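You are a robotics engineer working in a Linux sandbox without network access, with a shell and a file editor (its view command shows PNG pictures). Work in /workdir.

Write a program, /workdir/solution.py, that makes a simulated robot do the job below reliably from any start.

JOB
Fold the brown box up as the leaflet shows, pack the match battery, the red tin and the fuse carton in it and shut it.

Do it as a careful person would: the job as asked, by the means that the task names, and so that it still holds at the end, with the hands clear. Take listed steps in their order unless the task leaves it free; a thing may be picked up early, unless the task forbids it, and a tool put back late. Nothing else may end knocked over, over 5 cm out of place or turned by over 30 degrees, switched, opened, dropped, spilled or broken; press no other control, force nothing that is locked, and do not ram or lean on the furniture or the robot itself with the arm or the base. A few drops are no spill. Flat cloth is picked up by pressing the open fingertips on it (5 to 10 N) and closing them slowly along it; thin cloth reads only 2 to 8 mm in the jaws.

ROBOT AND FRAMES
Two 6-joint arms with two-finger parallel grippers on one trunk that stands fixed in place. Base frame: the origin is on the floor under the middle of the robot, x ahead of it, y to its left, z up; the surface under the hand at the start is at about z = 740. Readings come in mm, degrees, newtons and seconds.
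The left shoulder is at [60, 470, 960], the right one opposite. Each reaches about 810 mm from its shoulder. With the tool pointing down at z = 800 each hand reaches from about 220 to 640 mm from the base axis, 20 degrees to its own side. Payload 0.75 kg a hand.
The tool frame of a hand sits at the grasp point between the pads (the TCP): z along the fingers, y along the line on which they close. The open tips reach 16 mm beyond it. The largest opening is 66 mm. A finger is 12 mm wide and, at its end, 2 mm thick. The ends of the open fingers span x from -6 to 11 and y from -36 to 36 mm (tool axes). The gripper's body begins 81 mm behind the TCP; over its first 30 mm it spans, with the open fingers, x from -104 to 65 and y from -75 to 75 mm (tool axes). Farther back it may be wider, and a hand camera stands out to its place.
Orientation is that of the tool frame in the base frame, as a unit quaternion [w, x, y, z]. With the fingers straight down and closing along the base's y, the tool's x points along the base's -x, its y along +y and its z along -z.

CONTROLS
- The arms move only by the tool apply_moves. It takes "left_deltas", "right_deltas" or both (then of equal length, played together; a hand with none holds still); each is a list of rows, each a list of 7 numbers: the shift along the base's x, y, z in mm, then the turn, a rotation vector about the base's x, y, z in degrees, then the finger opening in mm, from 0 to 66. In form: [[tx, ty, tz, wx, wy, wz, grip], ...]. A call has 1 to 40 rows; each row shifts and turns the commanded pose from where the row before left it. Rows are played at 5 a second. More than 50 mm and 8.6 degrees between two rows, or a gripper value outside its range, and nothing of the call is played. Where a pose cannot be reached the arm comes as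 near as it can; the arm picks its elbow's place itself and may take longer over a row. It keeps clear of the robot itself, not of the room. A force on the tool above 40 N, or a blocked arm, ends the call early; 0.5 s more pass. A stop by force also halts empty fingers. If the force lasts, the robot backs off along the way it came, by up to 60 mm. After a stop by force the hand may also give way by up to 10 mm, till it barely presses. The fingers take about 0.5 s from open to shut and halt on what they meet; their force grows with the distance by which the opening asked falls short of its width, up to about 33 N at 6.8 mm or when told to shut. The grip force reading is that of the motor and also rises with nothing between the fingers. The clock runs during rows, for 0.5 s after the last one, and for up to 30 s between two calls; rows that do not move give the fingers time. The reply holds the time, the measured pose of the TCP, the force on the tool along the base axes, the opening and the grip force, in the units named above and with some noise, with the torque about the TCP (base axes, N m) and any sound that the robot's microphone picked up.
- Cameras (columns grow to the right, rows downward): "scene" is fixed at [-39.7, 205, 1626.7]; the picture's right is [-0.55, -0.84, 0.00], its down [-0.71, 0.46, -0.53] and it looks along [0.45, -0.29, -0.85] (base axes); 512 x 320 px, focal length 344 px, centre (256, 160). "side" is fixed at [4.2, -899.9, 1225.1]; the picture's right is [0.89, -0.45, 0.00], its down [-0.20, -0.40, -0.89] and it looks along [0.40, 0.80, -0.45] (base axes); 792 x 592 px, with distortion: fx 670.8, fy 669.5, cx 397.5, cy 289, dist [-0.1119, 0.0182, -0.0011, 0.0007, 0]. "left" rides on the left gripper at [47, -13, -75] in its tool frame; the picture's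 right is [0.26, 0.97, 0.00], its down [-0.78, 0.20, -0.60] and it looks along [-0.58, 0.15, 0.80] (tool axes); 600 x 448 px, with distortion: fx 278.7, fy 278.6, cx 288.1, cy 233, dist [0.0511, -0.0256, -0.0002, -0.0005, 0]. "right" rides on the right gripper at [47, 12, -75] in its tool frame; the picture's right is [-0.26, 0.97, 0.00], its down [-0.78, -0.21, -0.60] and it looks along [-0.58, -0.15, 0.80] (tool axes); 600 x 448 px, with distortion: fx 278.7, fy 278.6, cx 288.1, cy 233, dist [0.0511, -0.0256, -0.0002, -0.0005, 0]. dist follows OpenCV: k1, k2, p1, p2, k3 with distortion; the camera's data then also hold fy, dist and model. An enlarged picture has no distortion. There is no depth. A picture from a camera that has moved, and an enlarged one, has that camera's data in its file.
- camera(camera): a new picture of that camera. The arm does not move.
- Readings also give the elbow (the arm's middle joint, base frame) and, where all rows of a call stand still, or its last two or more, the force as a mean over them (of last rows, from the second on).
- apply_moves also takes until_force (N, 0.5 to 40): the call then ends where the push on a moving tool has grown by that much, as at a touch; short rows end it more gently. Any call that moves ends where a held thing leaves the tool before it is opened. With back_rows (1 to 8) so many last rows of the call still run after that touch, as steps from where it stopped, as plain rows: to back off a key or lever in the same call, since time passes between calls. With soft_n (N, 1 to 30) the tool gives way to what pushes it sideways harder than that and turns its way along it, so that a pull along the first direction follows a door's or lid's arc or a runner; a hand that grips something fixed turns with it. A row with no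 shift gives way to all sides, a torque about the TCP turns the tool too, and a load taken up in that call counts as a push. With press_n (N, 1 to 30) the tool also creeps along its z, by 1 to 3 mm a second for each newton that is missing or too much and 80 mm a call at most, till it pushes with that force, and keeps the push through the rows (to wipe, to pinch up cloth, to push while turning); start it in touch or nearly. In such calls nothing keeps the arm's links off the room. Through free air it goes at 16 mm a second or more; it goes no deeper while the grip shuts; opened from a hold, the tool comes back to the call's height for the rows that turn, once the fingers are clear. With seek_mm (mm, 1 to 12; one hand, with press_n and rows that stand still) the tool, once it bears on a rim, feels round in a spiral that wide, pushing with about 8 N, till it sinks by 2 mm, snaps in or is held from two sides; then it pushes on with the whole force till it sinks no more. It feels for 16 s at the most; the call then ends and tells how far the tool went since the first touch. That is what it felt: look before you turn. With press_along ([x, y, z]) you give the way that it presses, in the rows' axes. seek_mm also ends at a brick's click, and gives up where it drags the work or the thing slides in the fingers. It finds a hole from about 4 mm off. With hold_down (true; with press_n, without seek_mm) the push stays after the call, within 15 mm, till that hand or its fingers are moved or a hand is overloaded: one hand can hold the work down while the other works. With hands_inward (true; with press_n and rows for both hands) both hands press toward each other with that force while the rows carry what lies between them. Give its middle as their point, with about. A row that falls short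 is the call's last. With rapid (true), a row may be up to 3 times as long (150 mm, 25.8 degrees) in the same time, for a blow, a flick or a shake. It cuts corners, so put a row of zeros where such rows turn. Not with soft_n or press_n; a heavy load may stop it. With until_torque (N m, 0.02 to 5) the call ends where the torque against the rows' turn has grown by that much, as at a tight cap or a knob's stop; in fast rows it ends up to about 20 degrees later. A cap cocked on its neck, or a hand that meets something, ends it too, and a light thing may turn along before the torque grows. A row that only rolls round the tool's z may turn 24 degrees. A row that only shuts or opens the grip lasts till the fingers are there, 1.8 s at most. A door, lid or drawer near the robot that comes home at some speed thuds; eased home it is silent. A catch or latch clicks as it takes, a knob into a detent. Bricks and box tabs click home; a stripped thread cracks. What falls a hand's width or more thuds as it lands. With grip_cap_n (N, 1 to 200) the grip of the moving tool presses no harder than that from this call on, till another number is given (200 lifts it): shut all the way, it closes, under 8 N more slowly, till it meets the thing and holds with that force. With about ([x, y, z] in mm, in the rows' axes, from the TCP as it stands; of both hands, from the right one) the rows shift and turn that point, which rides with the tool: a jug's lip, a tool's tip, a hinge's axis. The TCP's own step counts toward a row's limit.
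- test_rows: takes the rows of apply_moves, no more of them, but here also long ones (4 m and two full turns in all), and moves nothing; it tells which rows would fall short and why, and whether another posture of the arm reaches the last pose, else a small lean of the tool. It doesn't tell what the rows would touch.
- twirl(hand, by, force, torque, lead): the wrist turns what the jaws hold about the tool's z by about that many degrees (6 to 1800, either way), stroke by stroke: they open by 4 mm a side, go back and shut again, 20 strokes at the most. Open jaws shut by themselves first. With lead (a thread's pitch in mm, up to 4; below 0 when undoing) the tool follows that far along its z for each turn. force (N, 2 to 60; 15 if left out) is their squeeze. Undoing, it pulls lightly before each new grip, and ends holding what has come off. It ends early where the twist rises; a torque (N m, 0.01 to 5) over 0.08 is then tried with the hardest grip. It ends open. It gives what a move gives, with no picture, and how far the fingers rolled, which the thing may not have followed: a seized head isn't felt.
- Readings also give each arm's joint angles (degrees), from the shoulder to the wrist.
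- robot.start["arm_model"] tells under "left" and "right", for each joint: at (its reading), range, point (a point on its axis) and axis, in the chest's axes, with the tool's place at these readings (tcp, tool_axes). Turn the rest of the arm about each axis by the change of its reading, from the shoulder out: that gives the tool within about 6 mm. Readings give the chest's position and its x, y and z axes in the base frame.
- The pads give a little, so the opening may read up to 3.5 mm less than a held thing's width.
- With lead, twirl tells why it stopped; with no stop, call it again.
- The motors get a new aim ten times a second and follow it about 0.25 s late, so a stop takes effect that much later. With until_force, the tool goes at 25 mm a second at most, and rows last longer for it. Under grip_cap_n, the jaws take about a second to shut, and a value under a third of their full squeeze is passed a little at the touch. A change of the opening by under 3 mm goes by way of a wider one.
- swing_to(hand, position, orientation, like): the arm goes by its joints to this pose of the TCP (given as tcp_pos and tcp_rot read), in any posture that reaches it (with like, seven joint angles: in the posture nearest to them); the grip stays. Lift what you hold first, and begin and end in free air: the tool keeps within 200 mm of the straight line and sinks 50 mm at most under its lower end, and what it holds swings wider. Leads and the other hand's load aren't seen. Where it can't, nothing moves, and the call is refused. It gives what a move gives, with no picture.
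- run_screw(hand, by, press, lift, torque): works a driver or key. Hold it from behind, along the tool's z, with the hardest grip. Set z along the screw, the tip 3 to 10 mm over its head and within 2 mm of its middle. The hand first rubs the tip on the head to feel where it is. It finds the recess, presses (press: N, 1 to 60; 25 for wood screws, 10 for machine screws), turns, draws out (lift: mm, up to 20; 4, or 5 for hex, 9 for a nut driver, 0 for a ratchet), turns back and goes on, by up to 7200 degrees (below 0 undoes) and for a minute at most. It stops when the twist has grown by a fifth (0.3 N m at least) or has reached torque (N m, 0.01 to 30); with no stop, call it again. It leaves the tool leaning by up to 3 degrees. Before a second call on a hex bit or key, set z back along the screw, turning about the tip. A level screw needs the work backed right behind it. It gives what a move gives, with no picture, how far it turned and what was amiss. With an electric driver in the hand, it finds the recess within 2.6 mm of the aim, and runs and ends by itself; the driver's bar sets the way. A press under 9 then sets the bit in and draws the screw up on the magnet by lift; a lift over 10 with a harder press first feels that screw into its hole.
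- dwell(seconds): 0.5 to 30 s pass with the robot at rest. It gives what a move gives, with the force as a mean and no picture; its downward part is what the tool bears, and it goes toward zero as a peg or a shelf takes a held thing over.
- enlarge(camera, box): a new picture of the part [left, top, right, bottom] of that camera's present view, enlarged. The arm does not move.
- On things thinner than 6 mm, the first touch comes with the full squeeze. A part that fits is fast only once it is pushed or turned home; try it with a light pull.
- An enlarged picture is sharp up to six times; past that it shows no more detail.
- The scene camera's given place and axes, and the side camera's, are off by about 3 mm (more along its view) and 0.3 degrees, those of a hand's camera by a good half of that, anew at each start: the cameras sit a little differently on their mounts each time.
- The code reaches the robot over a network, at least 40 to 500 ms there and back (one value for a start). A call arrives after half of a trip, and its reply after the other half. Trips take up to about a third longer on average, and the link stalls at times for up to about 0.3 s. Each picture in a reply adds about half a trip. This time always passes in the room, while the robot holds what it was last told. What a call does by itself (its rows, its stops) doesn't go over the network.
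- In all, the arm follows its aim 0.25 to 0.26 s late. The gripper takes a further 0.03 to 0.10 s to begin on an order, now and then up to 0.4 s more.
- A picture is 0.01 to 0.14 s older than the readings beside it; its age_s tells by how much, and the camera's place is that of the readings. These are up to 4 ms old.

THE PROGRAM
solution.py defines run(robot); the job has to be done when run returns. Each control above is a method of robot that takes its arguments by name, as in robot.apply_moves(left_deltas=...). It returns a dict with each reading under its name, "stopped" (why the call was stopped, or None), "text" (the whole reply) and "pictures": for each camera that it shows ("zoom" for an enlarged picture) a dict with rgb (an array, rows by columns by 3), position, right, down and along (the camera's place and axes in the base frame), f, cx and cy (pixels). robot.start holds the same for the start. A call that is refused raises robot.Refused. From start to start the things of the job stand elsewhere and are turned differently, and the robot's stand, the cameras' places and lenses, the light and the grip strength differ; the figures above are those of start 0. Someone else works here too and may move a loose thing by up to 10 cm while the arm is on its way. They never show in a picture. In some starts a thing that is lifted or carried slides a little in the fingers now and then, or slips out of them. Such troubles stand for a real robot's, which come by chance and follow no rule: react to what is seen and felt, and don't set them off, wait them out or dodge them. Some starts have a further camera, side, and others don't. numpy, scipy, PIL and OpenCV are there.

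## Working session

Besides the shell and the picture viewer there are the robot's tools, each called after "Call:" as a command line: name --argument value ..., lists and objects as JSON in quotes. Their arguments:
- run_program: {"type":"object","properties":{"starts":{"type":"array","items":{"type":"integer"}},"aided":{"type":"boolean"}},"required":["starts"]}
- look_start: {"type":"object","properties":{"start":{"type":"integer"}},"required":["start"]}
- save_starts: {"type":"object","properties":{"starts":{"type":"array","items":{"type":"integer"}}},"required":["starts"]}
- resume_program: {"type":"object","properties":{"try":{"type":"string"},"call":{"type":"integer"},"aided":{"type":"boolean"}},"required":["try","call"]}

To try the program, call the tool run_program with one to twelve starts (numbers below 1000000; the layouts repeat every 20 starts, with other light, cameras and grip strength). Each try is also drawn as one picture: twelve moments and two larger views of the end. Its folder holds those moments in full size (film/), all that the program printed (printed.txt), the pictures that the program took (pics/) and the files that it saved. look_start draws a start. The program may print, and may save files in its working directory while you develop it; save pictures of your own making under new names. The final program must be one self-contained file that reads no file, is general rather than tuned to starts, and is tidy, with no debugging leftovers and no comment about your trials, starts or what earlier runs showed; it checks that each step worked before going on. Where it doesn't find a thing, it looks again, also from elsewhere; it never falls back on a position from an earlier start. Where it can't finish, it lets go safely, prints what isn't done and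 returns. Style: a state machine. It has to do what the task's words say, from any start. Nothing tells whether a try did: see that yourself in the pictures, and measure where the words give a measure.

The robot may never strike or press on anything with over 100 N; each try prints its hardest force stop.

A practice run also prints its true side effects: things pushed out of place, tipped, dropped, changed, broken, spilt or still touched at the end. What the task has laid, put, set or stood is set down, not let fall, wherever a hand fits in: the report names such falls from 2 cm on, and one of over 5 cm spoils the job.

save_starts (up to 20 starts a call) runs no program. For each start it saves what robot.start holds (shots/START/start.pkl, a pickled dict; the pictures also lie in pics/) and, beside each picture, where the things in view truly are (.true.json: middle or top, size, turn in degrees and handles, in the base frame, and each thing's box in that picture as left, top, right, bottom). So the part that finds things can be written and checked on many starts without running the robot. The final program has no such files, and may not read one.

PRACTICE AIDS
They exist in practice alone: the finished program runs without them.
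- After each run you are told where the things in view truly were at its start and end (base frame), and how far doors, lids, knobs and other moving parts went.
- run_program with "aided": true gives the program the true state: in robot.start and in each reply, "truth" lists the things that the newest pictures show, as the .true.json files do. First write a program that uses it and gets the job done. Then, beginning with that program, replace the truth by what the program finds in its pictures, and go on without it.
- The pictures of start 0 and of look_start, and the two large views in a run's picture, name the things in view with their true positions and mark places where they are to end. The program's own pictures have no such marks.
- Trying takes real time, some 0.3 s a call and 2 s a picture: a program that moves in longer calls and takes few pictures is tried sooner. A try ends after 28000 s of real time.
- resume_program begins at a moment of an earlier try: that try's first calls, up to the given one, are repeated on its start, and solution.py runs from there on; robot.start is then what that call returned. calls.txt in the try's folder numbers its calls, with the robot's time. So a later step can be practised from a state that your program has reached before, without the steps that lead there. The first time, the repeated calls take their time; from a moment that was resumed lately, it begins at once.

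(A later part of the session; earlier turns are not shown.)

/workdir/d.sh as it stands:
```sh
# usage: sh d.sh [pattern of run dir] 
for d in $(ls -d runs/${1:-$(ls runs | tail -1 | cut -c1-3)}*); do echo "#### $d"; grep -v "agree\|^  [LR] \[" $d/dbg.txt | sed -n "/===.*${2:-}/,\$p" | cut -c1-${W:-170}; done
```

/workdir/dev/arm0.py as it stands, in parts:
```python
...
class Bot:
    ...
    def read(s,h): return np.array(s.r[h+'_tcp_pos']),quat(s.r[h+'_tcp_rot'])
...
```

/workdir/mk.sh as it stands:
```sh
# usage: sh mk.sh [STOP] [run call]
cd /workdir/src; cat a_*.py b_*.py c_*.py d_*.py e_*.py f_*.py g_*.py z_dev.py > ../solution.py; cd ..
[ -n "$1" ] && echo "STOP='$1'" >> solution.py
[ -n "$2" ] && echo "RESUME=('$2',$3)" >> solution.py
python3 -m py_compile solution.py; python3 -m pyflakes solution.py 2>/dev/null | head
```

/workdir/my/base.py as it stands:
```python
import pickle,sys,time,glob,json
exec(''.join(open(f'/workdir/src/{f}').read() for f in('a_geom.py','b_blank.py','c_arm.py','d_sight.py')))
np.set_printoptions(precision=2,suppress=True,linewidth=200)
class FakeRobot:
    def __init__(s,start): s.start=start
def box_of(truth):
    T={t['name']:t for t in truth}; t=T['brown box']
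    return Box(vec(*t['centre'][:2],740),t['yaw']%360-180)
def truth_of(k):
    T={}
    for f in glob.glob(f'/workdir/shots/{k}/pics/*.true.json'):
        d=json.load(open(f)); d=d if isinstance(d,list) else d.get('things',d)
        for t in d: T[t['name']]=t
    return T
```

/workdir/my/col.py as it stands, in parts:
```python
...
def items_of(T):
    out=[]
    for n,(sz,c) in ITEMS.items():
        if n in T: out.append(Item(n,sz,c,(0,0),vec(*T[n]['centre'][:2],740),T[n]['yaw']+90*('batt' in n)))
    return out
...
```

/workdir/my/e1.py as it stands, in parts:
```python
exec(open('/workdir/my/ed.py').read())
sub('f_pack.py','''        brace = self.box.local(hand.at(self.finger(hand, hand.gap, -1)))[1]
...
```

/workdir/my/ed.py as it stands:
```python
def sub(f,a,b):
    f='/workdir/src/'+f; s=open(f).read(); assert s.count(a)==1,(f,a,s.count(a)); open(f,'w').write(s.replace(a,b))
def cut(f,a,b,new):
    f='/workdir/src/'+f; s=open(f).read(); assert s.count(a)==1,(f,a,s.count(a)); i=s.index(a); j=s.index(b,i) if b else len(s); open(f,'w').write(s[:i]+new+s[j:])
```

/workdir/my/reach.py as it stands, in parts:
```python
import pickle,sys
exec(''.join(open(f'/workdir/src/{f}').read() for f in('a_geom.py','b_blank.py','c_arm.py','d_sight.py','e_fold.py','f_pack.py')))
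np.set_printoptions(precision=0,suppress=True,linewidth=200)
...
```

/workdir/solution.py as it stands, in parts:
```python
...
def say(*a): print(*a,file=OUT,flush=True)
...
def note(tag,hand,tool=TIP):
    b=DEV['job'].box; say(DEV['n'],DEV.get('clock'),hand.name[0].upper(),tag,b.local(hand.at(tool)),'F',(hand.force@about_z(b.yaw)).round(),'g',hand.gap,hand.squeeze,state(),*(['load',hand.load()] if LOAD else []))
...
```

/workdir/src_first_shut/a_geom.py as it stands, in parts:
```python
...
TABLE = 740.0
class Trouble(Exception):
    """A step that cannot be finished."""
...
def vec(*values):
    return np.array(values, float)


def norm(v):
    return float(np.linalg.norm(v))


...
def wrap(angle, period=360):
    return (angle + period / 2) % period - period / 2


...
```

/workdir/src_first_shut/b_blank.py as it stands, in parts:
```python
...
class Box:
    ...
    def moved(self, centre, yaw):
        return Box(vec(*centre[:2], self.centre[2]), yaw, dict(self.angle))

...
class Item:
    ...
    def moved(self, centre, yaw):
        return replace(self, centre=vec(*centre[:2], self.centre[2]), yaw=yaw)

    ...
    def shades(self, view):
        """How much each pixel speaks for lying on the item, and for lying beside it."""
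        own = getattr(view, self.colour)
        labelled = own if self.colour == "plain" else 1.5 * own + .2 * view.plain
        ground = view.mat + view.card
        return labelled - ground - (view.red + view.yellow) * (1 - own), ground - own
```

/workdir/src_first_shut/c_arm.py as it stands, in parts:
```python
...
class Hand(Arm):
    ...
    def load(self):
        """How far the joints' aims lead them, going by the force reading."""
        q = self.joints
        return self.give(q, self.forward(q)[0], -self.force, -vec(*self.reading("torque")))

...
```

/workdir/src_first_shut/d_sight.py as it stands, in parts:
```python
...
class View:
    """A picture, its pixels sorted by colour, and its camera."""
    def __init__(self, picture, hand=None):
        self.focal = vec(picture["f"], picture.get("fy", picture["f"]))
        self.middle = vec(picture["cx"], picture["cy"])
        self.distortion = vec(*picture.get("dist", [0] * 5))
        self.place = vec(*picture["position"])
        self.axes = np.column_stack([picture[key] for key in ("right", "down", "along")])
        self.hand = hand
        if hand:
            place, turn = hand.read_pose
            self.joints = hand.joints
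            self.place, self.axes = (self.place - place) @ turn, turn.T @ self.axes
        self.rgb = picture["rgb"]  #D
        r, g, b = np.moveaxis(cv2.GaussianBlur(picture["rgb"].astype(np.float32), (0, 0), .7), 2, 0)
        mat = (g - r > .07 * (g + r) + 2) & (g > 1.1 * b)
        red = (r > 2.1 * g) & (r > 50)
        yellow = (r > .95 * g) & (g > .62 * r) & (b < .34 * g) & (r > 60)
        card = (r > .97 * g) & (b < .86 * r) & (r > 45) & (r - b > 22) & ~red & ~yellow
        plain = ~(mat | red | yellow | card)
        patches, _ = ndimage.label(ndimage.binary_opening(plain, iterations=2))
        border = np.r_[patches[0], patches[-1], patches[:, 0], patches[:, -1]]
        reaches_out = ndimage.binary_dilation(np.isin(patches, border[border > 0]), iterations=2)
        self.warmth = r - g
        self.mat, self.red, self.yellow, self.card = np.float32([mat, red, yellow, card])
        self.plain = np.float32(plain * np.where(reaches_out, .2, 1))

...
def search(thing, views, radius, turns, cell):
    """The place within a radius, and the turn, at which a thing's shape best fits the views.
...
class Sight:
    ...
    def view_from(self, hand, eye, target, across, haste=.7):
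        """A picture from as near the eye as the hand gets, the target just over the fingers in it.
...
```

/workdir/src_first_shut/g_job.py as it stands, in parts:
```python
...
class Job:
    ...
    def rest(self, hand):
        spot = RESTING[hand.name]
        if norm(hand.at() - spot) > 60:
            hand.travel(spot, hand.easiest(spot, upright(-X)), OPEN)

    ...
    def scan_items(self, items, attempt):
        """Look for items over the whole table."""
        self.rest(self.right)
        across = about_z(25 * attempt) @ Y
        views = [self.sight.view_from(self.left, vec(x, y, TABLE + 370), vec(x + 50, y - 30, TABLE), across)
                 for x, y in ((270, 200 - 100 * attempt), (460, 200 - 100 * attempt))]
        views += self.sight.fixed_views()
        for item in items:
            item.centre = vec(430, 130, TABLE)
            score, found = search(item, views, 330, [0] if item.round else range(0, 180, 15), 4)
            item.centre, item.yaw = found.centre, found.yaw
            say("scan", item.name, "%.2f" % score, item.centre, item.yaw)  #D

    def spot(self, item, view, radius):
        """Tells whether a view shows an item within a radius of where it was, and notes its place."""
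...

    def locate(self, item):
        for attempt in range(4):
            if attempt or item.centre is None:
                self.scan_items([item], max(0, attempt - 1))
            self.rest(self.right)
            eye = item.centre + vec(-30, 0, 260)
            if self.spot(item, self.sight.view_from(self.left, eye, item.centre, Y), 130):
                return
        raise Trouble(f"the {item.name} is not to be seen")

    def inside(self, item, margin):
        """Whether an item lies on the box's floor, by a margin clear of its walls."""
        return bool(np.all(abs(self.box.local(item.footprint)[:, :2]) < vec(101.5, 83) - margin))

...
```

View /workdir/my/a.png

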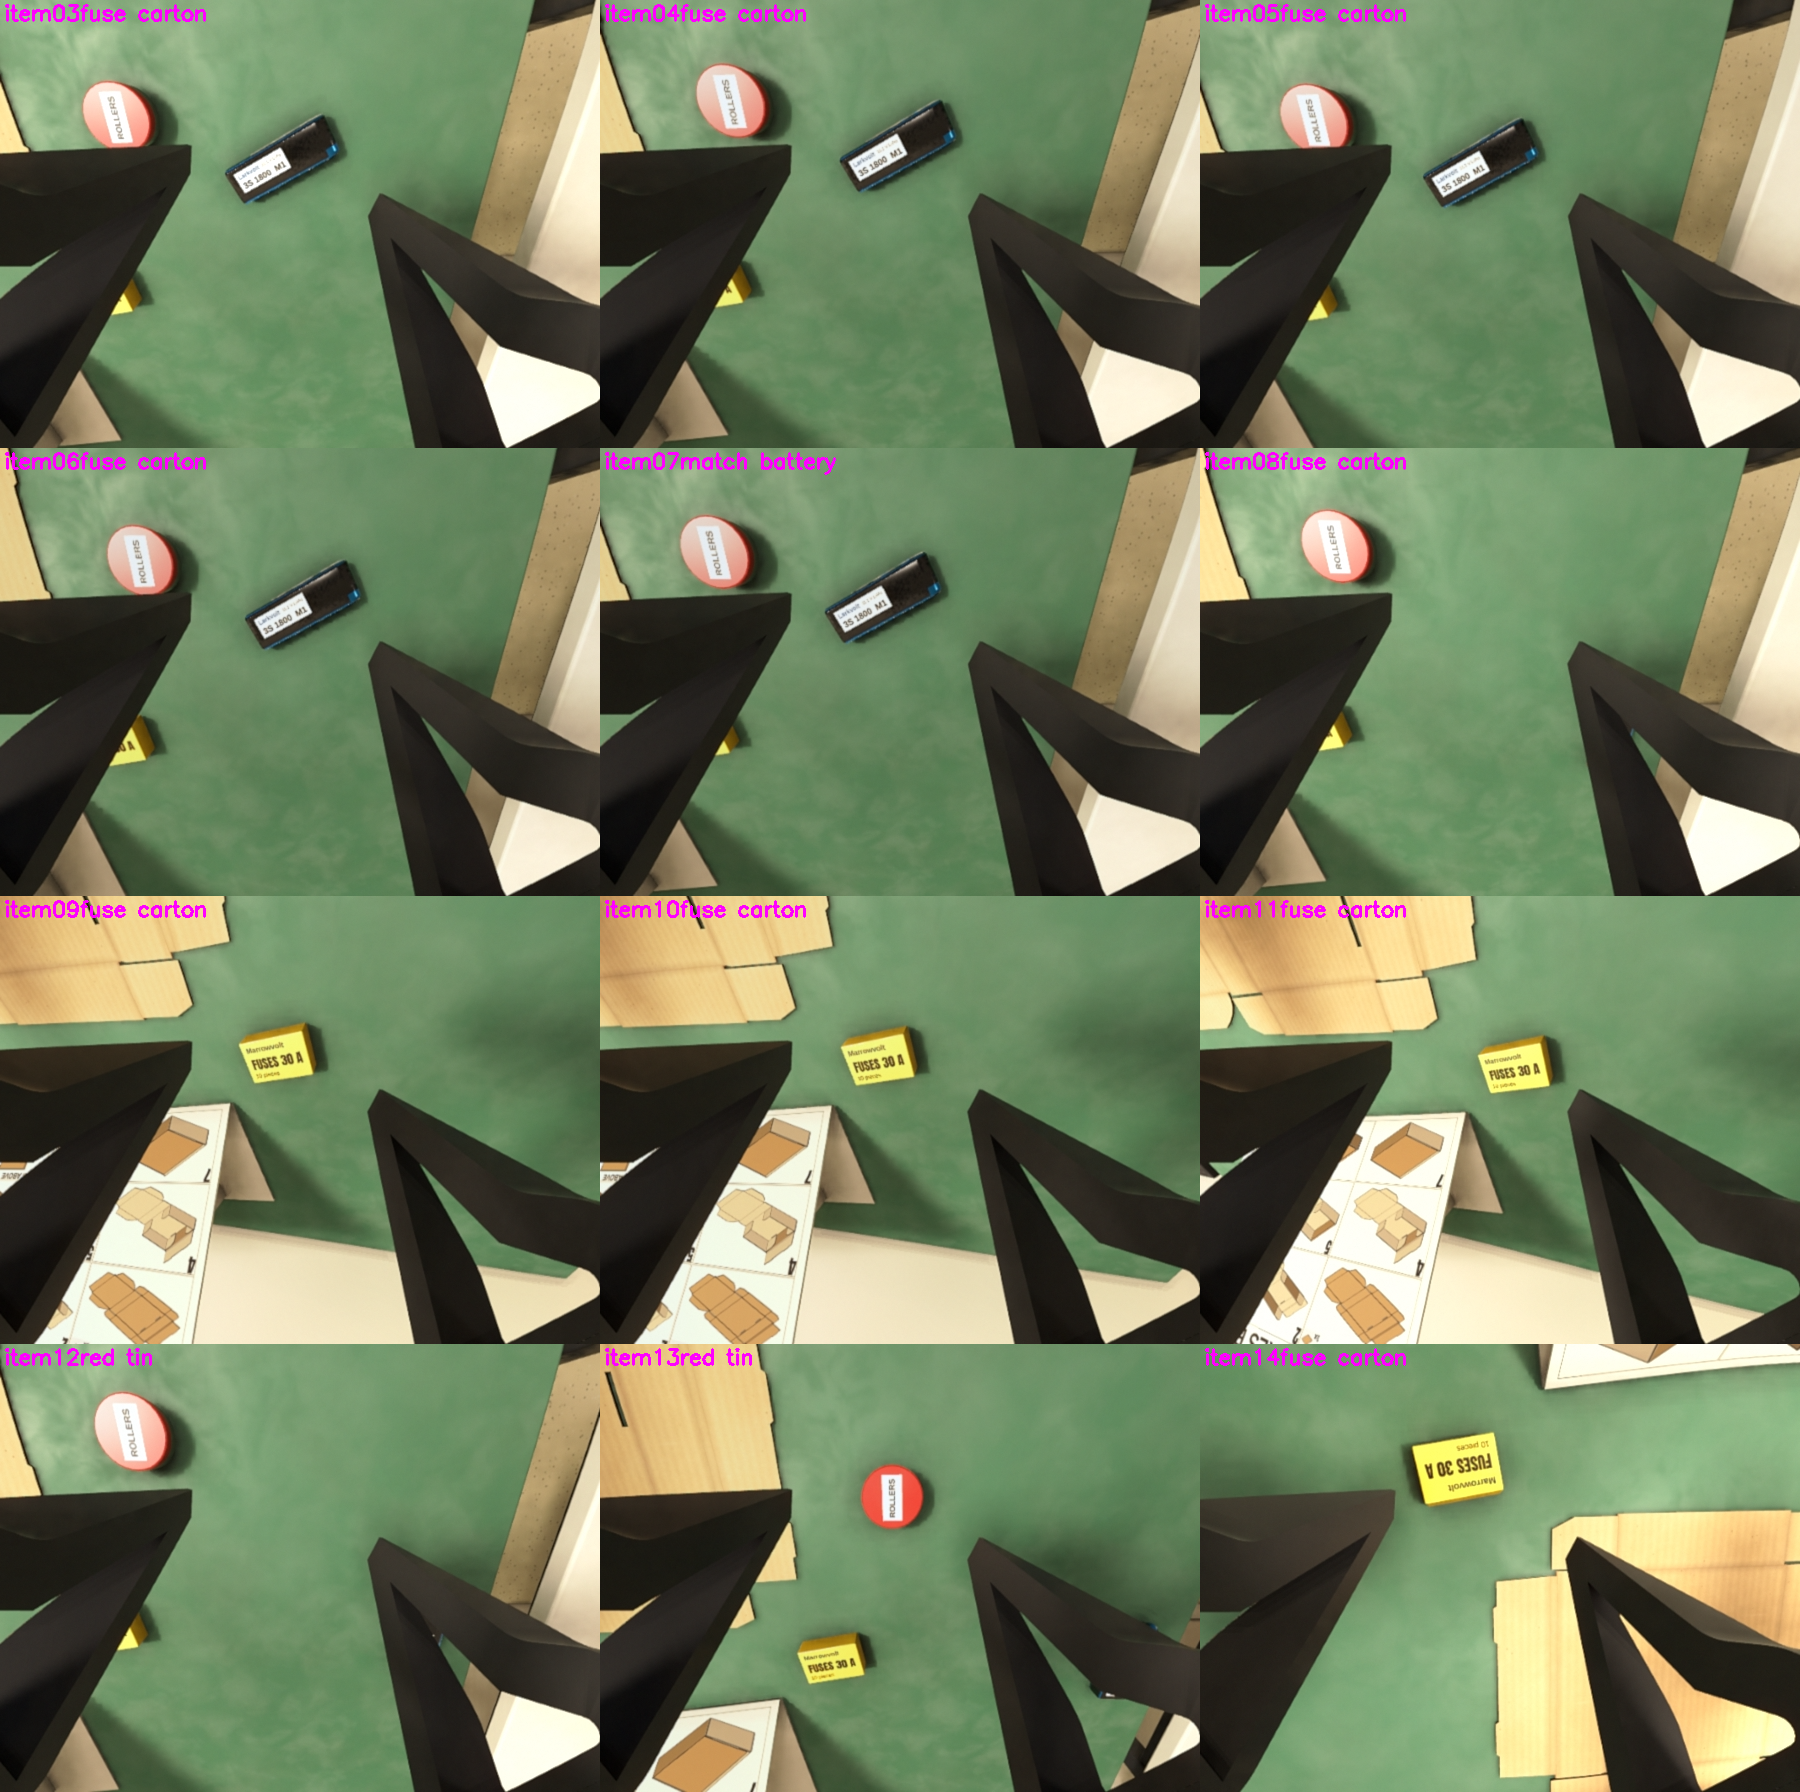

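```bash
cd /workdir && python3 - <<'E'
exec(open('/workdir/my/ed.py').read())
sub('d_sight.py','''        red = (r > 2.1 * g) & (r > 50)
        yellow = (r > .95 * g) & (g > .62 * r) & (b < .34 * g) & (r > 60)
        card = (r > .97 * g) & (b < .86 * r) & (r > 45) & (r - b > 22) & ~red & ~yellow
''','''        warm = (r > .95 * g) & (b < .86 * r) & (r > 45) & (r - b > 22)
        hue = (g - b) / np.maximum(r - b, 1)
        red = warm & (hue < .3) & (r - b > 35)
        yellow = warm & (b < np.minimum(hue - .3, .54) * g)
        card = warm & ~red & ~yellow
''')
E
cat my/ed.py
cat > my/cls.py <<'E'
exec(open('/workdir/my/base.py').read())
def pic(rgb): return View(dict(rgb=rgb,f=1,cx=0,cy=0,position=[0,0,0],right=X,down=Y,along=Z))
def paint(v):
    return np.uint8(v.mat[...,None]*[0,110,0]+v.red[...,None]*[0,0,255]+v.yellow[...,None]*[0,255,255]+v.card[...,None]*[70,120,170]+v.plain[...,None]*[255,200,200])
ims=[]
for f in sys.argv[1:]:
    if f.endswith('.pkl'): rgb=cv2.imdecode(pickle.load(open(f,'rb'))['views'][0]['rgb'],1)
    else: rgb=cv2.imread(f)[...,::-1]
    v=pic(rgb); ims.append(cv2.resize(np.hstack([rgb[...,::-1],paint(v)]),(900,336),interpolation=cv2.INTER_AREA))
if len(ims)%2: ims.append(ims[0]*0)
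cv2.imwrite('/workdir/my/a.png',np.vstack([np.hstack(ims[i:i+2]) for i in range(0,len(ims),2)]))
E
ls runs/083*/ runs/080*/ | head -80 | tr '\n' ' '
python3 my/cls.py runs/084*/item{03,11,12,14}.pkl shots/1010/pics/000_{left,scene}.png shots/16/pics/000_scene.png shots/1018/pics/000_right.png $(ls runs/080*/item*.pkl | tail -2)
```

```text
def sub(f,a,b):
    f='/workdir/src/'+f; s=open(f).read(); assert s.count(a)==1,(f,a,s.count(a)); open(f,'w').write(s.replace(a,b))
def cut(f,a,b,new):
    f='/workdir/src/'+f; s=open(f).read(); assert s.count(a)==1,(f,a,s.count(a)); i=s.index(a); j=s.index(b,i) if b else len(s); open(f,'w').write(s[:i]+new+s[j:])
runs/080_start9/: calls.txt cp0325.pkl cp0368.pkl cp0420.pkl cp0466.pkl cp0482.pkl cp0496.pkl cp0509.pkl cp0523.pkl cp0537.pkl cp0539.pkl cp0556.pkl cp0572.pkl dbg.txt film film.png item07.pkl item08.pkl item09.pkl item10.pkl item11.pkl item12.pkl item13.pkl item14.pkl look01.pkl look02.pkl look03.pkl look04.pkl look05.pkl look06.pkl look15.pkl look16.pkl pics printed.txt solution.py start.pkl trace.pkl  runs/083_start9/: calls.txt cp0539.pkl dbg.txt film film.png look01.pkl look02.pkl pics printed.txt solution.py start.pkl trace.pkl 
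```

View /workdir/my/a.png

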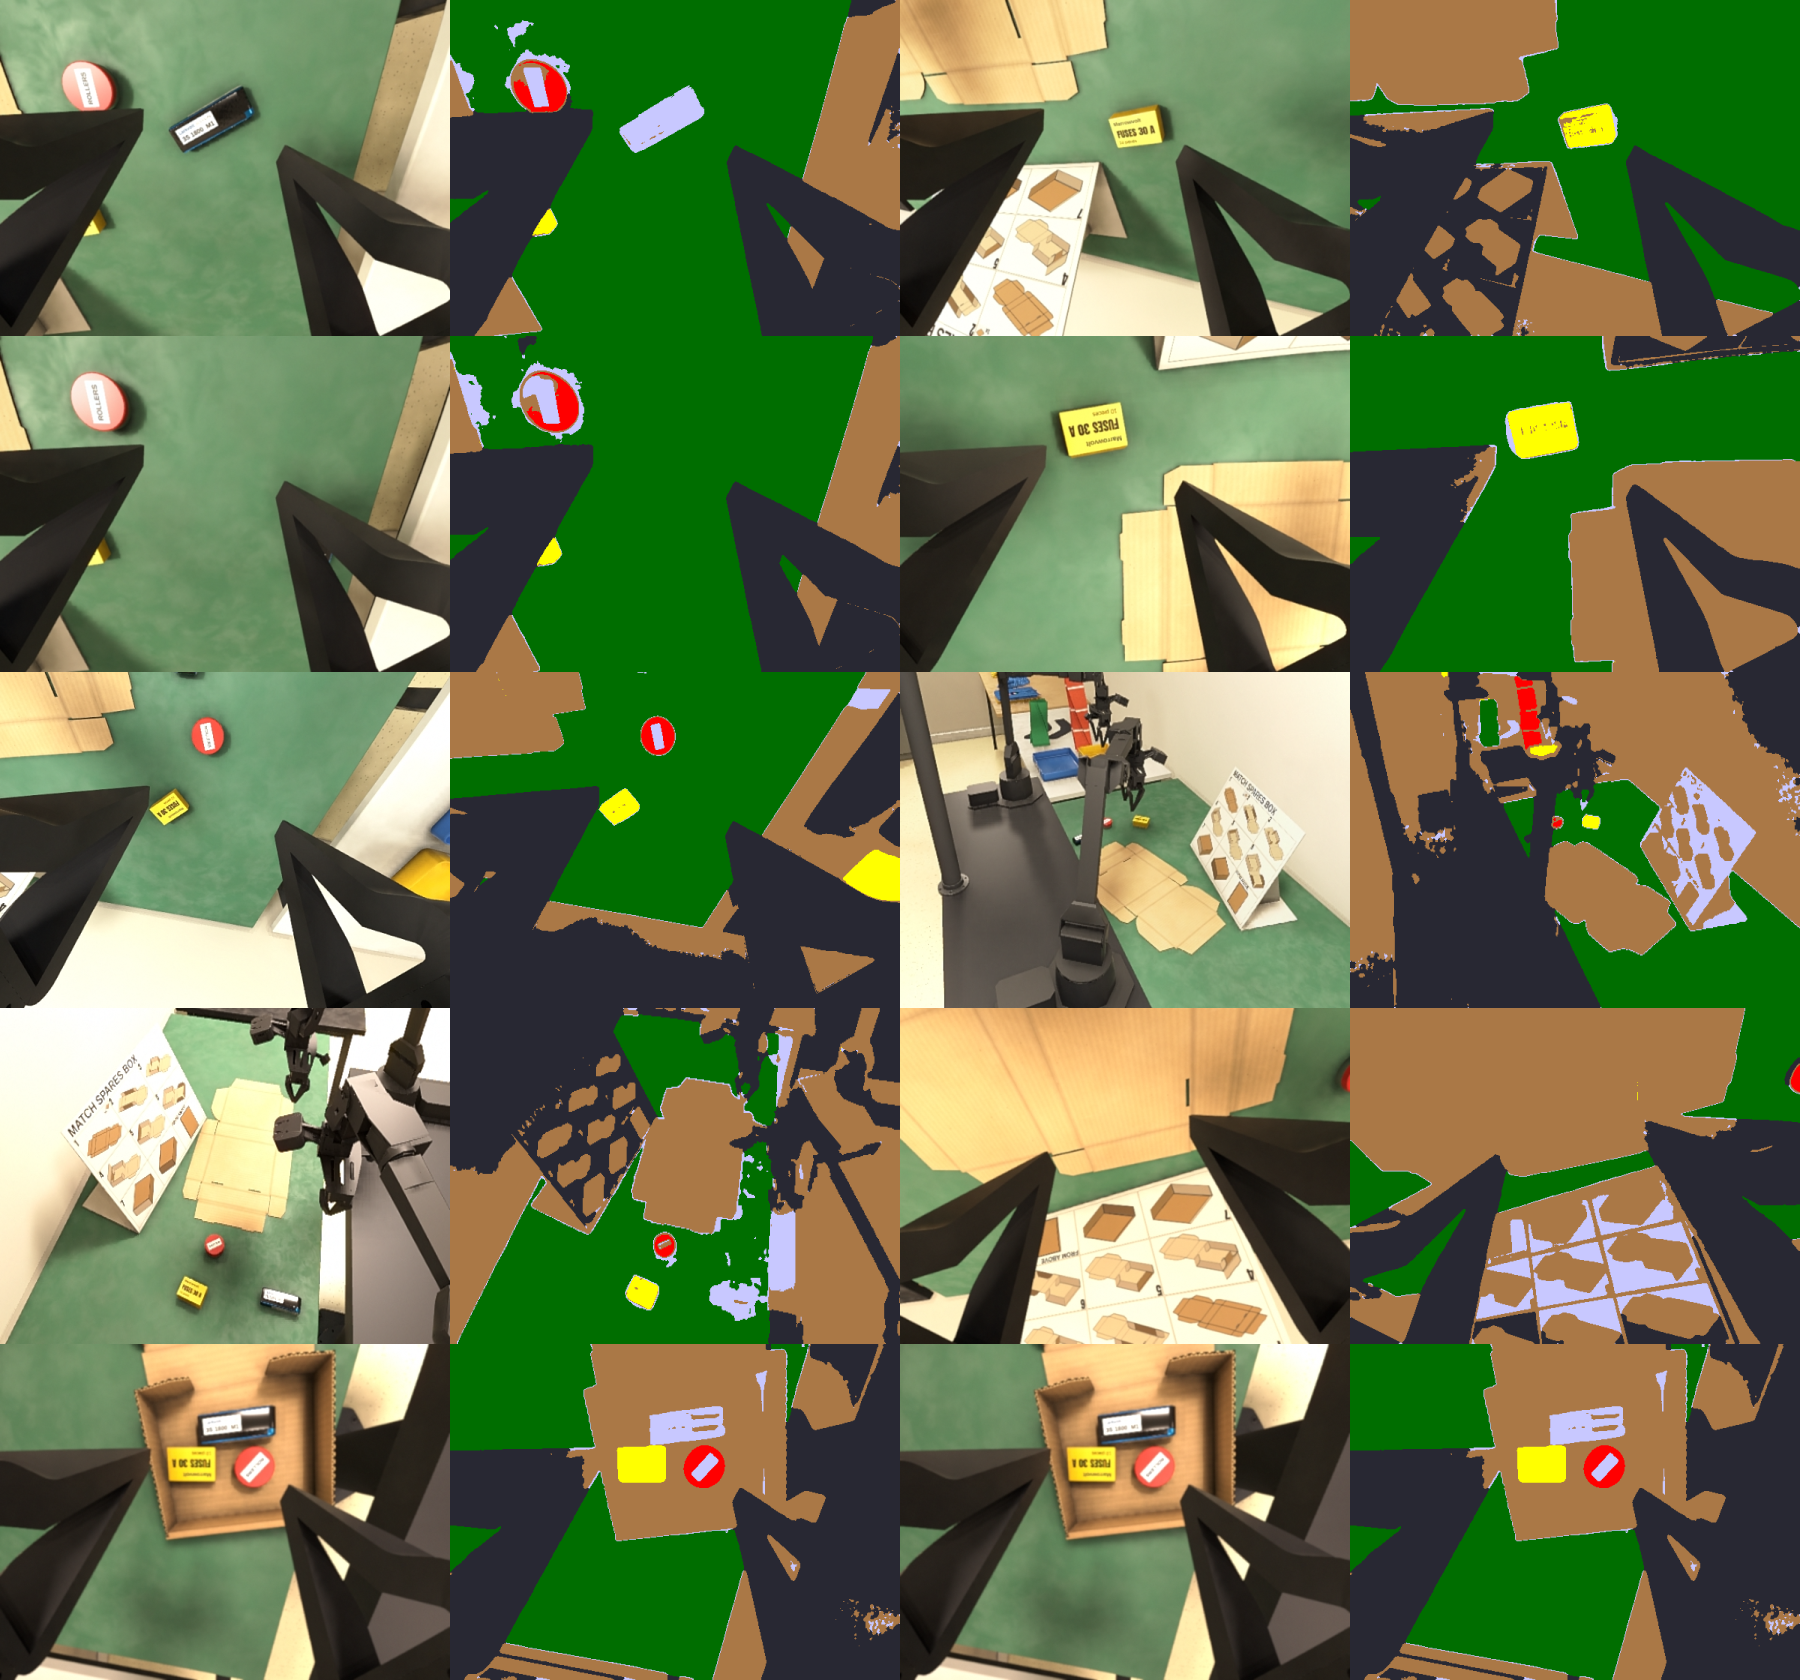

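```bash
cd /workdir && python3 - <<'E'
exec(open('/workdir/my/ed.py').read())
sub('d_sight.py','mat = (g - r > .07 * (g + r) + 2) & (g > 1.1 * b)','mat = (g - r > .025 * (g + r) + 3.5) & (g > 1.1 * b)')
sub('b_blank.py','1.5 * own + .2 * view.plain','1.3 * own + .4 * view.plain')
E
cat > my/sc.py <<'E'
__name__='x'
exec(open('/workdir/my/col.py').read())
for k in sorted(os.listdir('/workdir/shots'),key=int):
    S=pickle.load(open(f'/workdir/shots/{k}/start.pkl','rb')); T=truth_of(k); V={c:View(p) for c,p in S['pictures'].items()}
    line=f'{k:>5}'
    for it in items_of(T):
        turns=[0] if it.round else range(0,180,15)
        s,f=search(it.moved((430,130),0),[V[c] for c in V if c in('scene','side')],330,turns,4)
        _,g=search(it,[V['left']],130,turns,3); s2,g=search(g,[V['left']],12,[0] if it.round else range(-8,9,2),1)
        line+=f' | {it.colour:6} fix {s:.2f} {norm(f.centre-it.centre):4.0f}  left {s2:.2f} {norm(g.centre-it.centre):4.0f}'
    s,b=search(Box(vec(370,-130,TABLE),0),list(V.values()),320,range(-180,180,4),7); t=box_of(T.values())
    print(line,f'| box {s:.2f} {norm(b.centre-t.centre):3.0f} {wrap(b.yaw-t.yaw):3.0f}',len(V))
E
time python3 my/sc.py
```

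```text
    0 | plain  fix 0.34   16  left 0.52   20 | red    fix 0.72    5  left 0.60   14 | yellow fix 0.97    8  left 0.40    7 | box 0.45   8   1 4
    1 | plain  fix 0.69    2  left 0.63   10 | red    fix 0.68    4  left 0.70   25 | yellow fix 0.84    3  left 0.85   25 | box 0.53   8  -2 4
    2 | plain  fix 0.47    6  left 0.84   25 | red    fix 0.59    7  left 0.64   25 | yellow fix 0.83    7  left 0.69   40 | box 0.51  13   3 4
    3 | plain  fix 0.52    7  left 0.16  173 | red    fix 0.65    8  left 0.83   14 | yellow fix 0.82    4  left 0.23  169 | box 0.46   2   1 4
    4 | plain  fix 0.38    5  left 0.44   28 | red    fix 0.64    2  left 0.70   27 | yellow fix 0.83    5  left 1.01   28 | box 0.55   5   2 4
    5 | plain  fix 0.30  316  left 0.79   30 | red    fix 0.54    5  left 0.82   28 | yellow fix 0.83    5  left 0.87   33 | box 0.47   9   0 4
    6 | plain  fix 0.56    4  left 0.78   13 | red    fix 0.68    1  left 0.65   13 | yellow fix 0.58    1  left 0.63   19 | box 0.49   5   1 4
    7 | plain  fix 0.48    2  left 0.86    3 | red    fix 0.69    7  left 0.64    2 | yellow fix 0.81    3  left 0.76    3 | box 0.51   4  -2 4
    8 | plain  fix 0.35  436  left 0.26   36 | red    fix 0.51    3  left 0.86   16 | yellow fix 0.78    9  left 0.79   14 | box 0.45   6   0 4
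    9 | plain  fix 0.51    9  left 0.78   35 | red    fix 0.56    3  left 0.67   29 | yellow fix 0.69    4  left 0.63   31 | box 0.56   6  -1 4
   10 | plain  fix 0.30  445  left 0.19  125 | red    fix 0.60    8  left 0.69   11 | yellow fix 0.74    4  left 0.69   22 | box 0.49   6   1 4
   11 | plain  fix 0.55    6  left 0.88    4 | red    fix 0.44    4  left 0.74    7 | yellow fix 0.61    3  left 0.94    6 | box 0.58  15   1 4
   12 | plain  fix 0.53    4  left 0.64   21 | red    fix 0.65    5  left 0.71   12 | yellow fix 0.94    8  left 1.05   27 | box 0.48   8   0 4
   13 | plain  fix 0.39    9  left 0.46    4 | red    fix 0.58    3  left 0.85    6 | yellow fix 0.52    4  left 0.91   20 | box 0.39  10   4 4
   14 | plain  fix 0.60    3  left 0.18   78 | red    fix 0.68    1  left 0.09   11 | yellow fix 0.52    0  left 0.81    7 | box 0.47   5  -2 4
   15 | plain  fix 0.62    6  left 0.78   13 | red    fix 0.68    3  left 0.79   26 | yellow fix 0.82    3  left 0.75   23 | box 0.48   5   2 4
   16 | plain  fix 0.76    5  left 0.89   25 | red    fix 0.69    8  left 0.73   15 | yellow fix 0.94    5  left 0.93   17 | box 0.56   9   0 4
   17 | plain  fix 0.69    1  left 0.87   27 | red    fix 0.76    2  left 0.80   26 | yellow fix 0.82    3  left 0.68   23 | box 0.60   3   1 4
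   18 | plain  fix 0.28   13  left 0.18   69 | red    fix 0.56    8  left 0.63   13 | yellow fix 0.83    7  left 0.66   12 | box 0.48   4   1 4
   19 | plain  fix 0.41    4  left 0.82   31 | red    fix 0.51    4  left 0.66   45 | yellow fix 0.43    5  left 0.59   32 | box 0.45  10   1 4
   33 | plain  fix 0.41    7  left 0.84    1 | red    fix 0.55    5  left 0.89    9 | yellow fix 0.95    2  left 0.40   28 | box 0.42   3   0 4
 1000 | plain  fix 0.32    4  left 0.58   26 | red    fix 0.53    4  left 0.71   19 | yellow fix 0.57    1  left 0.92   14 | box 0.51   1   1 4
 1001 | plain  fix 0.58    2  left 0.83    9 | red    fix 0.65    4  left 0.26   21 | yellow fix 0.88    3  left 0.85   23 | box 0.53  10   2 4
 1002 | plain  fix 0.54    8  left 0.69    9 | red    fix 0.65    7  left 0.69   18 | yellow fix 0.81    8  left 0.74   25 | box 0.51  13  -1 4
 1003 | plain  fix 0.54    4  left 0.27   17 | red    fix 0.50    3  left 0.70   20 | yellow fix 0.88    3  left 0.27  153 | box 0.56   5   1 4
 1004 | plain  fix 0.33  563  left 0.18   37 | red    fix 0.50   29  left 0.40    5 | yellow fix 0.73   25  left 0.52    5 | box 0.49  18   2 4
 1005 | plain  fix 0.59    1  left 0.76   26 | red    fix 0.58    4  left 0.72   27 | yellow fix 0.73    5  left 0.90   34 | box 0.43   5   0 4
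 1006 | plain  fix 0.49    9  left 0.18   64 | red    fix 0.60    8  left 0.82   11 | yellow fix 0.55    4  left 0.54   10 | box 0.46   9   1 4
 1007 | plain  fix 0.39    6  left 0.49    6 | red    fix 0.58    1  left 0.71    4 | yellow fix 0.71    4  left 0.60    7 | box 0.50   4  -2 4
 1008 | plain  fix 0.64    4  left 0.30   25 | red    fix 0.76    5  left 0.90   16 | yellow fix 0.89    3  left 0.78   13 | box 0.45   8   0 4
 1009 | plain  fix 0.43    6  left 0.70   24 | red    fix 0.57    6  left 0.76   18 | yellow fix 0.61    2  left 0.79   19 | box 0.52  12   3 4
 1010 | plain  fix 0.41  600  left 0.19  145 | red    fix 0.49    2  left 0.89   12 | yellow fix 0.90    1  left 1.04   13 | box 0.52  13  -3 4
 1011 | plain  fix 0.49    3  left 0.18  108 | red    fix 0.65    2  left 0.64    5 | yellow fix 0.85    3  left 0.79    4 | box 0.44   7   1 4
 1012 | plain  fix 0.61    3  left 0.81   21 | red    fix 0.60    1  left 0.74   14 | yellow fix 0.85    2  left 1.05   30 | box 0.46  11   4 4
 1014 | plain  fix 0.45    3  left 0.18   45 | red    fix 0.31  160  left 0.10  139 | yellow fix 0.48    0  left 0.81    7 | box 0.38   5  -2 4
 1015 | plain  fix 0.45   22  left 0.57    5 | red    fix 0.59   21  left 0.64   24 | yellow fix 0.81   18  left 0.61   21 | box 0.49  12  -2 4
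 1016 | plain  fix 0.41    3  left 0.87   24 | red    fix 0.64    7  left 0.87   15 | yellow fix 0.69    7  left 0.90   17 | box 0.51   9   0 4
 1017 | plain  fix 0.59    9  left 0.28   18 | red    fix 0.69   11  left 0.64   20 | yellow fix 0.80   12  left 0.96   19 | box 0.59   3   1 4
 1018 | plain  fix 0.33    1  left 0.18   84 | red    fix 0.50    2  left 0.66   17 | yellow fix 0.86    2  left 0.68    9 | box 0.55   3   1 4
 1019 | plain  fix 0.34    8  left 0.77   28 | red    fix 0.61    6  left 0.56   38 | yellow fix 0.78    9  left 0.61   30 | box 0.49   4   1 4
real	1m4.357s
user	1m2.943s
sys	0m0.189s
```

```bash
cd /workdir && python3 - <<'E'
exec(open('/workdir/my/ed.py').read())
sub('g_job.py','''            item.centre = vec(430, 130, TABLE)
''','''            item.centre, item.yaw = vec(430, 130, TABLE), 0
''')
cut('g_job.py','    def locate(self, item):','    def inside(','''    def locate(self, item):
        """Look at an item from close by; glare or a finger may hide it, or it may have been moved."""
        for attempt in range(4):
            if attempt or item.centre is None:
                self.scan_items([item], max(0, attempt - 1))
            self.rest(self.right)
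            for offset in (vec(-30, 0, 260), vec(-110, 90, 250)):
                view = self.sight.view_from(self.left, item.centre + offset, item.centre, Y)
                if self.spot(item, view, 130):
                    return
        raise Trouble(f"the {item.name} is not to be seen")

''')
E
sh d.sh 084 | sed -n 1,22p; python3 my/tr.py 084 34 48; cat my/tr.py
```

```text
#### runs/084_start33
===== 0 0.0 FIND
34 52.3 LOOK 1  | 313.5 -269.0 0.3   TRUE  | 311 -270 0
===== 34 52.3 MAKE_ROOM
38 58.8 R pressed [ -2.  -32.1   4. ] F [-0. -1. 13.] g 29.8 0.1  | 311 -270 0
   >> 39 stopped in row 5 (right hand): the force on the tool passed its limit at 40 N (the readings are from after the stop); the commanded pose is now the measured one
39 60.4 R dragged [-19.3 -31.4   4.1] F [-1. -1.  5.] g 29.9 0.1  | 315 -270 0
40 62.0 R dragged [ -4.5 -31.4   4. ] F [-11.  -2.  17.] g 30.0 0.0  | 330 -269 0
47 70.3 LOOK 2  | 330.7 -268.6 0.0   TRUE  | 328 -270 0
scan match battery 0.45 [382. 150. 740.] 120.0
scan red tin 0.29 [394. 130. 740.] 0.0
scan fuse carton 0.26 [378. 154. 740.] 120.0
56 SPOT 3 fuse carton 0.41 [375. 159. 740.] -62 TRUE [515.0, -48.0, 750.0] -80.0 0
scan fuse carton 0.26 [386. 138. 740.] 120.0
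64 SPOT 4 fuse carton 0.41 [378. 160. 740.] -64 TRUE [515.0, -48.0, 750.0] -80.0 0
scan fuse carton 0.30 [378. 154. 740.] 135.0
72 SPOT 5 fuse carton 0.41 [377. 160. 740.] -59 TRUE [515.0, -48.0, 750.0] -80.0 0
scan fuse carton 0.30 [386. 138. 740.] 285.0
80 SPOT 6 fuse carton 0.41 [377. 159. 740.] -55 TRUE [515.0, -48.0, 750.0] -80.0 0
TROUBLE the fuse carton is not to be seen
===== 80 101.8 MAKE_ROOM
82 SPOT 7 match battery 0.92 [385. 146. 740.] -60 TRUE [381.0, 145.0, 749.0] -62.0 0
34:cam | 35:app r6 +2.4 | 36:cam | 37:app r2 +1.2 | 38:app r3 +0.7 | 39:app r5 +0.6 | 40:app r4 +0.8 | 41:app r2 +0.8 | 42:app r4 +0.8 | 43:app r3 +0.7 | 44:app r7 +0.7 | 45:cam | 46:app r5 +1.1 | 47:cam | 48:app r7 +1.4
{'rows': 805, 'calls': 134, 'pics': 162, 'extra': 96.49999999999991}
import pickle,sys,glob
d=sorted(glob.glob('/workdir/runs/'+sys.argv[1]+'*'))[0]; f=open(d+'/trace.pkl','rb'); T=[]
while True:
    try: T.append(pickle.load(f))
    except EOFError: break
lo,hi=(int(sys.argv[2]),int(sys.argv[3])) if len(sys.argv)>2 else (0,9999)
t0=None; tot={'rows':0,'calls':0,'pics':0,'extra':0}; out=[]
for n,k,kw,r,_ in T:
    c=r.get('clock'); rows=len(kw.get('left_deltas',kw.get('right_deltas',[])))
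    if c is None: tot['pics']+=1; out.append(f'{n}:cam') if lo<=n<=hi else 0; continue
    dt=c-(t0 or c); t0=c; tot['rows']+=rows; tot['calls']+=1; tot['extra']+=dt-.2*rows-.5
    if k=='camera': tot['pics']+=1
    if lo<=n<=hi: out.append(f"{n}:{k[:3]}{'L' if 'left_deltas' in kw else ''} r{rows} +{dt-.2*rows:.1f}")
print(' | '.join(out)); print(tot)
```

```bash
cd /workdir && cat > my/rows.py <<'E'
import pickle,sys,glob,numpy as np
np.set_printoptions(precision=1,suppress=True,linewidth=200)
d=sorted(glob.glob('/workdir/runs/'+sys.argv[1]+'*'))[0]; f=open(d+'/trace.pkl','rb'); T=[]
while True:
    try: T.append(pickle.load(f))
    except EOFError: break
lo,hi=int(sys.argv[2]),int(sys.argv[3])
for n,k,kw,r,_ in T:
    if lo<=n<=hi and k=='apply_moves':
        h='left' if 'left_deltas' in kw else 'right'
        print(n,h,{a:b for a,b in kw.items() if 'deltas' not in a}); print(np.array(kw[h+'_deltas'])); print('  ->',r[h+'_tcp_pos'],'F',r[h+'_force'],'T',r[h+'_torque'],'q',r[h+'_joint angles'],r[h+'_finger_gap'],r['stopped'])
E
python3 my/rows.py 084 37 42
```

```text
37 right {}
[[  0.6  -0.3 -27.4   0.7   0.6   0.3  30. ]
 [ -0.3   1.  -27.4   0.7   0.5   0.2  30. ]]
  -> [313.3, -300.1, 770.1] F [0.8, 1.6, 2.2] T [-0.14, 0.08, 0.02] q [35.4, 18.0, 0.0, 131.0, -4.6, 30.8, 31.5] 29.9 None
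38 right {}
[[ 2.   3.6 -7.5  0.3 -0.4  0.2 30. ]
 [-2.7 -1.9 -2.8 -0.4  0.5 -0.  30. ]
 [-2.7 -1.9 -2.8 -0.4  0.5 -0.  30. ]]
  -> [311.9, -300.2, 758.8] F [-0.1, -1.0, 12.6] T [0.03, 0.2, -0.02] q [35.4, 20.1, 0.0, 131.0, -4.4, 29.1, 31.4] 29.8 None
39 right {}
[[ 7.   0.2  0.8  0.4 -0.9 -0.3 30. ]
 [ 2.8 -1.5 -0.2 -0.  -0.3 -0.2 30. ]
 [ 4.1 -2.4 -2.5 -0.7  0.7  0.4 30. ]
 [ 7.  -0.2 -0.2 -0.  -0.1 -0.  30. ]
 [ 6.9 -0.2 -0.3 -0.  -0.1 -0.  30. ]]
  -> [316.1, -299.5, 758.9] F [-1.0, -1.2, 5.4] T [0.27, -0.06, -0.08] q [35.1, 20.6, 0.0, 130.0, -4.6, 29.8, 30.3] 29.9 stopped in row 5 (right hand): the force on the tool passed its limit at 40 N (the readings are from after the stop); the commanded pose is now the measured one
40 right {}
[[ 3.6 -2.1 -3.6 -0.1 -0.2 -0.6 30. ]
 [ 2.4 -1.7 -0.7 -0.  -0.2 -0.5 30. ]
 [ 6.6 -1.5 -0.2 -0.2  0.4 -0.3 30. ]
 [ 8.2 -0.4 -0.3  0.2 -0.1 -0.6 30. ]]
  -> [330.9, -299.6, 758.7] F [-10.8, -1.6, 17.1] T [0.3, 0.01, 0.14] q [33.6, 21.9, 0.0, 127.4, -4.5, 30.9, 28.7] 30.0 None
41 right {}
[[-4.7  1.  -0.6 -0.2  0.6  0.5 30. ]
 [-4.7  0.9 -0.5 -0.2  0.6  0.5 30. ]]
  -> [330.9, -299.6, 758.8] F [-2.8, -1.5, 11.8] T [0.31, -0.19, 0.09] q [33.6, 21.9, 0.0, 127.3, -4.3, 31.0, 28.8] 30.0 None
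42 right {'grip_cap_n': 200}
[[ 1.1  1.   3.3  0.2 -0.3  0.3 30. ]
 [ 1.   1.   3.3  0.2 -0.3  0.3 30. ]
 [ 0.  -0.  -0.  -0.   0.  -0.  30. ]
 [ 0.   0.   0.   0.   0.   0.  30. ]]
  -> [330.3, -300.2, 759.1] F [1.1, 0.9, 0.2] T [0.15, -0.25, -0.02] q [33.5, 21.9, 0.0, 127.3, -4.2, 31.5, 28.9] 30.0 None
```

```bash
cd /workdir && cat > fin.sh <<'E'
# final build: no dev lines
cd /workdir/src; cat a_*.py b_*.py c_*.py d_*.py e_*.py f_*.py g_*.py | grep -v '#D$' > ../solution.py; cd ..
python3 -m py_compile solution.py; python3 -m pyflakes solution.py 2>/dev/null | head; awk 'length>110{print FILENAME": "FNR" long "length}' solution.py; grep -n "say(\|note(\|#D" solution.py
E
sh fin.sh; sh mk.sh
```

```text
solution.py: 767 long 111
solution.py: 788 long 117
solution.py: 1132 long 143
solution.py: 1232 long 115
solution.py: 1319 long 112
solution.py: 1358 long 115
solution.py: 1359 long 140
solution.py: 1623 long 115
```

Call:
run_program --starts '[33]' --aided true

```text
start 33: the program ran to its end; ended at 1132 s after 663 calls; force stops 3, the hardest at 44 N; side effects: none; picture: runs/086_start33/film.png
truly, at the start (base frame, mm): brown box middle [311.0, -270.0, 741.0], turned -180.0 degrees; match battery middle [381.0, 145.0, 749.0], turned 28.0 degrees; brown box inside top [311.0, -272.0, 743.0], turned -180.0 degrees; red tin middle [346.0, 19.0, 751.0], turned -180.0 degrees; fuse carton middle [515.0, -48.0, 750.0], turned 100.0 degrees; brown box left back ear middle [438.0, -382.0, 741.0], turned to 0.0 degrees (shut 90.0, open 0.0); brown box inner wall middle [310.0, -101.0, 741.0], turned to -0.0 degrees (shut 90.0, open 0.0); brown box left lid wing middle [429.0, -493.0, 741.0], turned to 0.0 degrees (shut 90.0,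 open 0.0); brown box left side middle [438.0, -270.0, 741.0], turned to 0.0 degrees (shut 90.0, open 0.0); brown box back wall middle [311.0, -383.0, 741.0], turned to -0.0 degrees (shut 90.0, open 0.0); brown box wall top middle [310.0, -129.0, 741.0], turned to -0.0 degrees (shut 90.0, open 0.0); brown box lid middle [312.0, -490.0, 741.0], turned to 0.0 degrees (shut 90.0, open 0.0); brown box front wall middle [311.0, -158.0, 741.0], turned to -0.0 degrees (shut 90.0, open 0.0); leaflet middle [700.0, -314.0, 873.0], turned -83.0 degrees; brown box left front ear middle [438.0, -157.0, 741.0], turned to -0.0 degrees (shut 90.0, open 0.0); brown box right front ear middle [184.0, -158.0, 741.0], turned to -0.0 degrees (shut 90.0, open 0.0)
truly, at the end (base frame, mm): brown box middle [340.0, 122.0, 741.0], turned -174.0 degrees; match battery middle [345.0, 84.0, 752.0], turned 96.0 degrees; brown box inside top [340.0, 121.0, 743.0], turned -174.0 degrees; red tin middle [297.0, 137.0, 754.0], turned 180.0 degrees; fuse carton middle [377.0, 145.0, 753.0], turned -174.0 degrees; brown box wall top middle [331.0, 205.0, 793.0], turned to 80.3 degrees (shut 90.0, open 0.0); brown box front wall middle [330.0, 208.0, 767.0], turned to 89.5 degrees (shut 90.0, open 0.0); brown box inner wall middle [331.0, 201.0, 769.0], turned to 98.7 degrees (shut 90.0, open 0.0); brown box right front ear middle [258.0, 197.0, 768.0], turned to 89.6 degrees (shut 90.0, open 0.0); brown box left front ear middle [403.0, 213.0, 767.0], turned to 89.6 degrees (shut 90.0, open 0.0); brown box right side middle [239.0, 111.0, 767.0], turned to 88.9 degrees (shut 90.0, open 0.0); brown box left side middle [441.0, 134.0, 767.0], turned to 89.7 degrees (shut 90.0, open 0.0); brown box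 right back ear middle [277.0, 29.0, 768.0], turned to 85.4 degrees (shut 90.0, open 0.0); brown box left back ear middle [422.0, 46.0, 767.0], turned to 86.2 degrees (shut 90.0, open 0.0); brown box right lid wing middle [260.0, -38.0, 859.0], turned to 87.1 degrees (shut 90.0, open 0.0); brown box back wall middle [352.0, 17.0, 759.0], turned to 42.6 degrees (shut 90.0, open 0.0)
truly, parts that move: brown box left back ear turns from 90 (shut) to 0 (open) degrees: 0 at the start, -12.6 to 161.8 on the way, 86.2 at the end; brown box inner wall turns from 90 (shut) to 0 (open) degrees: -0 at the start, -0 to 122.2 on the way, 98.7 at the end; brown box left lid wing turns from 90 (shut) to 0 (open) degrees: 0 at the start, 0 to 153.2 on the way, 79.1 at the end; brown box left side turns from 90 (shut) to 0 (open) degrees: 0 at the start, 0 to 142.7 on the way, 89.7 at the end; brown box back wall turns from 90 (shut) to 0 (open) degrees: -0 at the start, -2.1 to 90.8 on the way, 42.6 at the end; brown box wall top turns from 90 (shut) to 0 (open) degrees: -0 at the start, -1 to 82.3 on the way, 80.3 at the end; brown box lid turns from 90 (shut) to 0 (open) degrees: 0 at the start, -0.6 to 40.6 on the way, 17.3 at the end; brown box front wall turns from 90 (shut) to 0 (open) degrees: -0 at the start, -3.5 to 91 on the way, 89.5 at the end
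```

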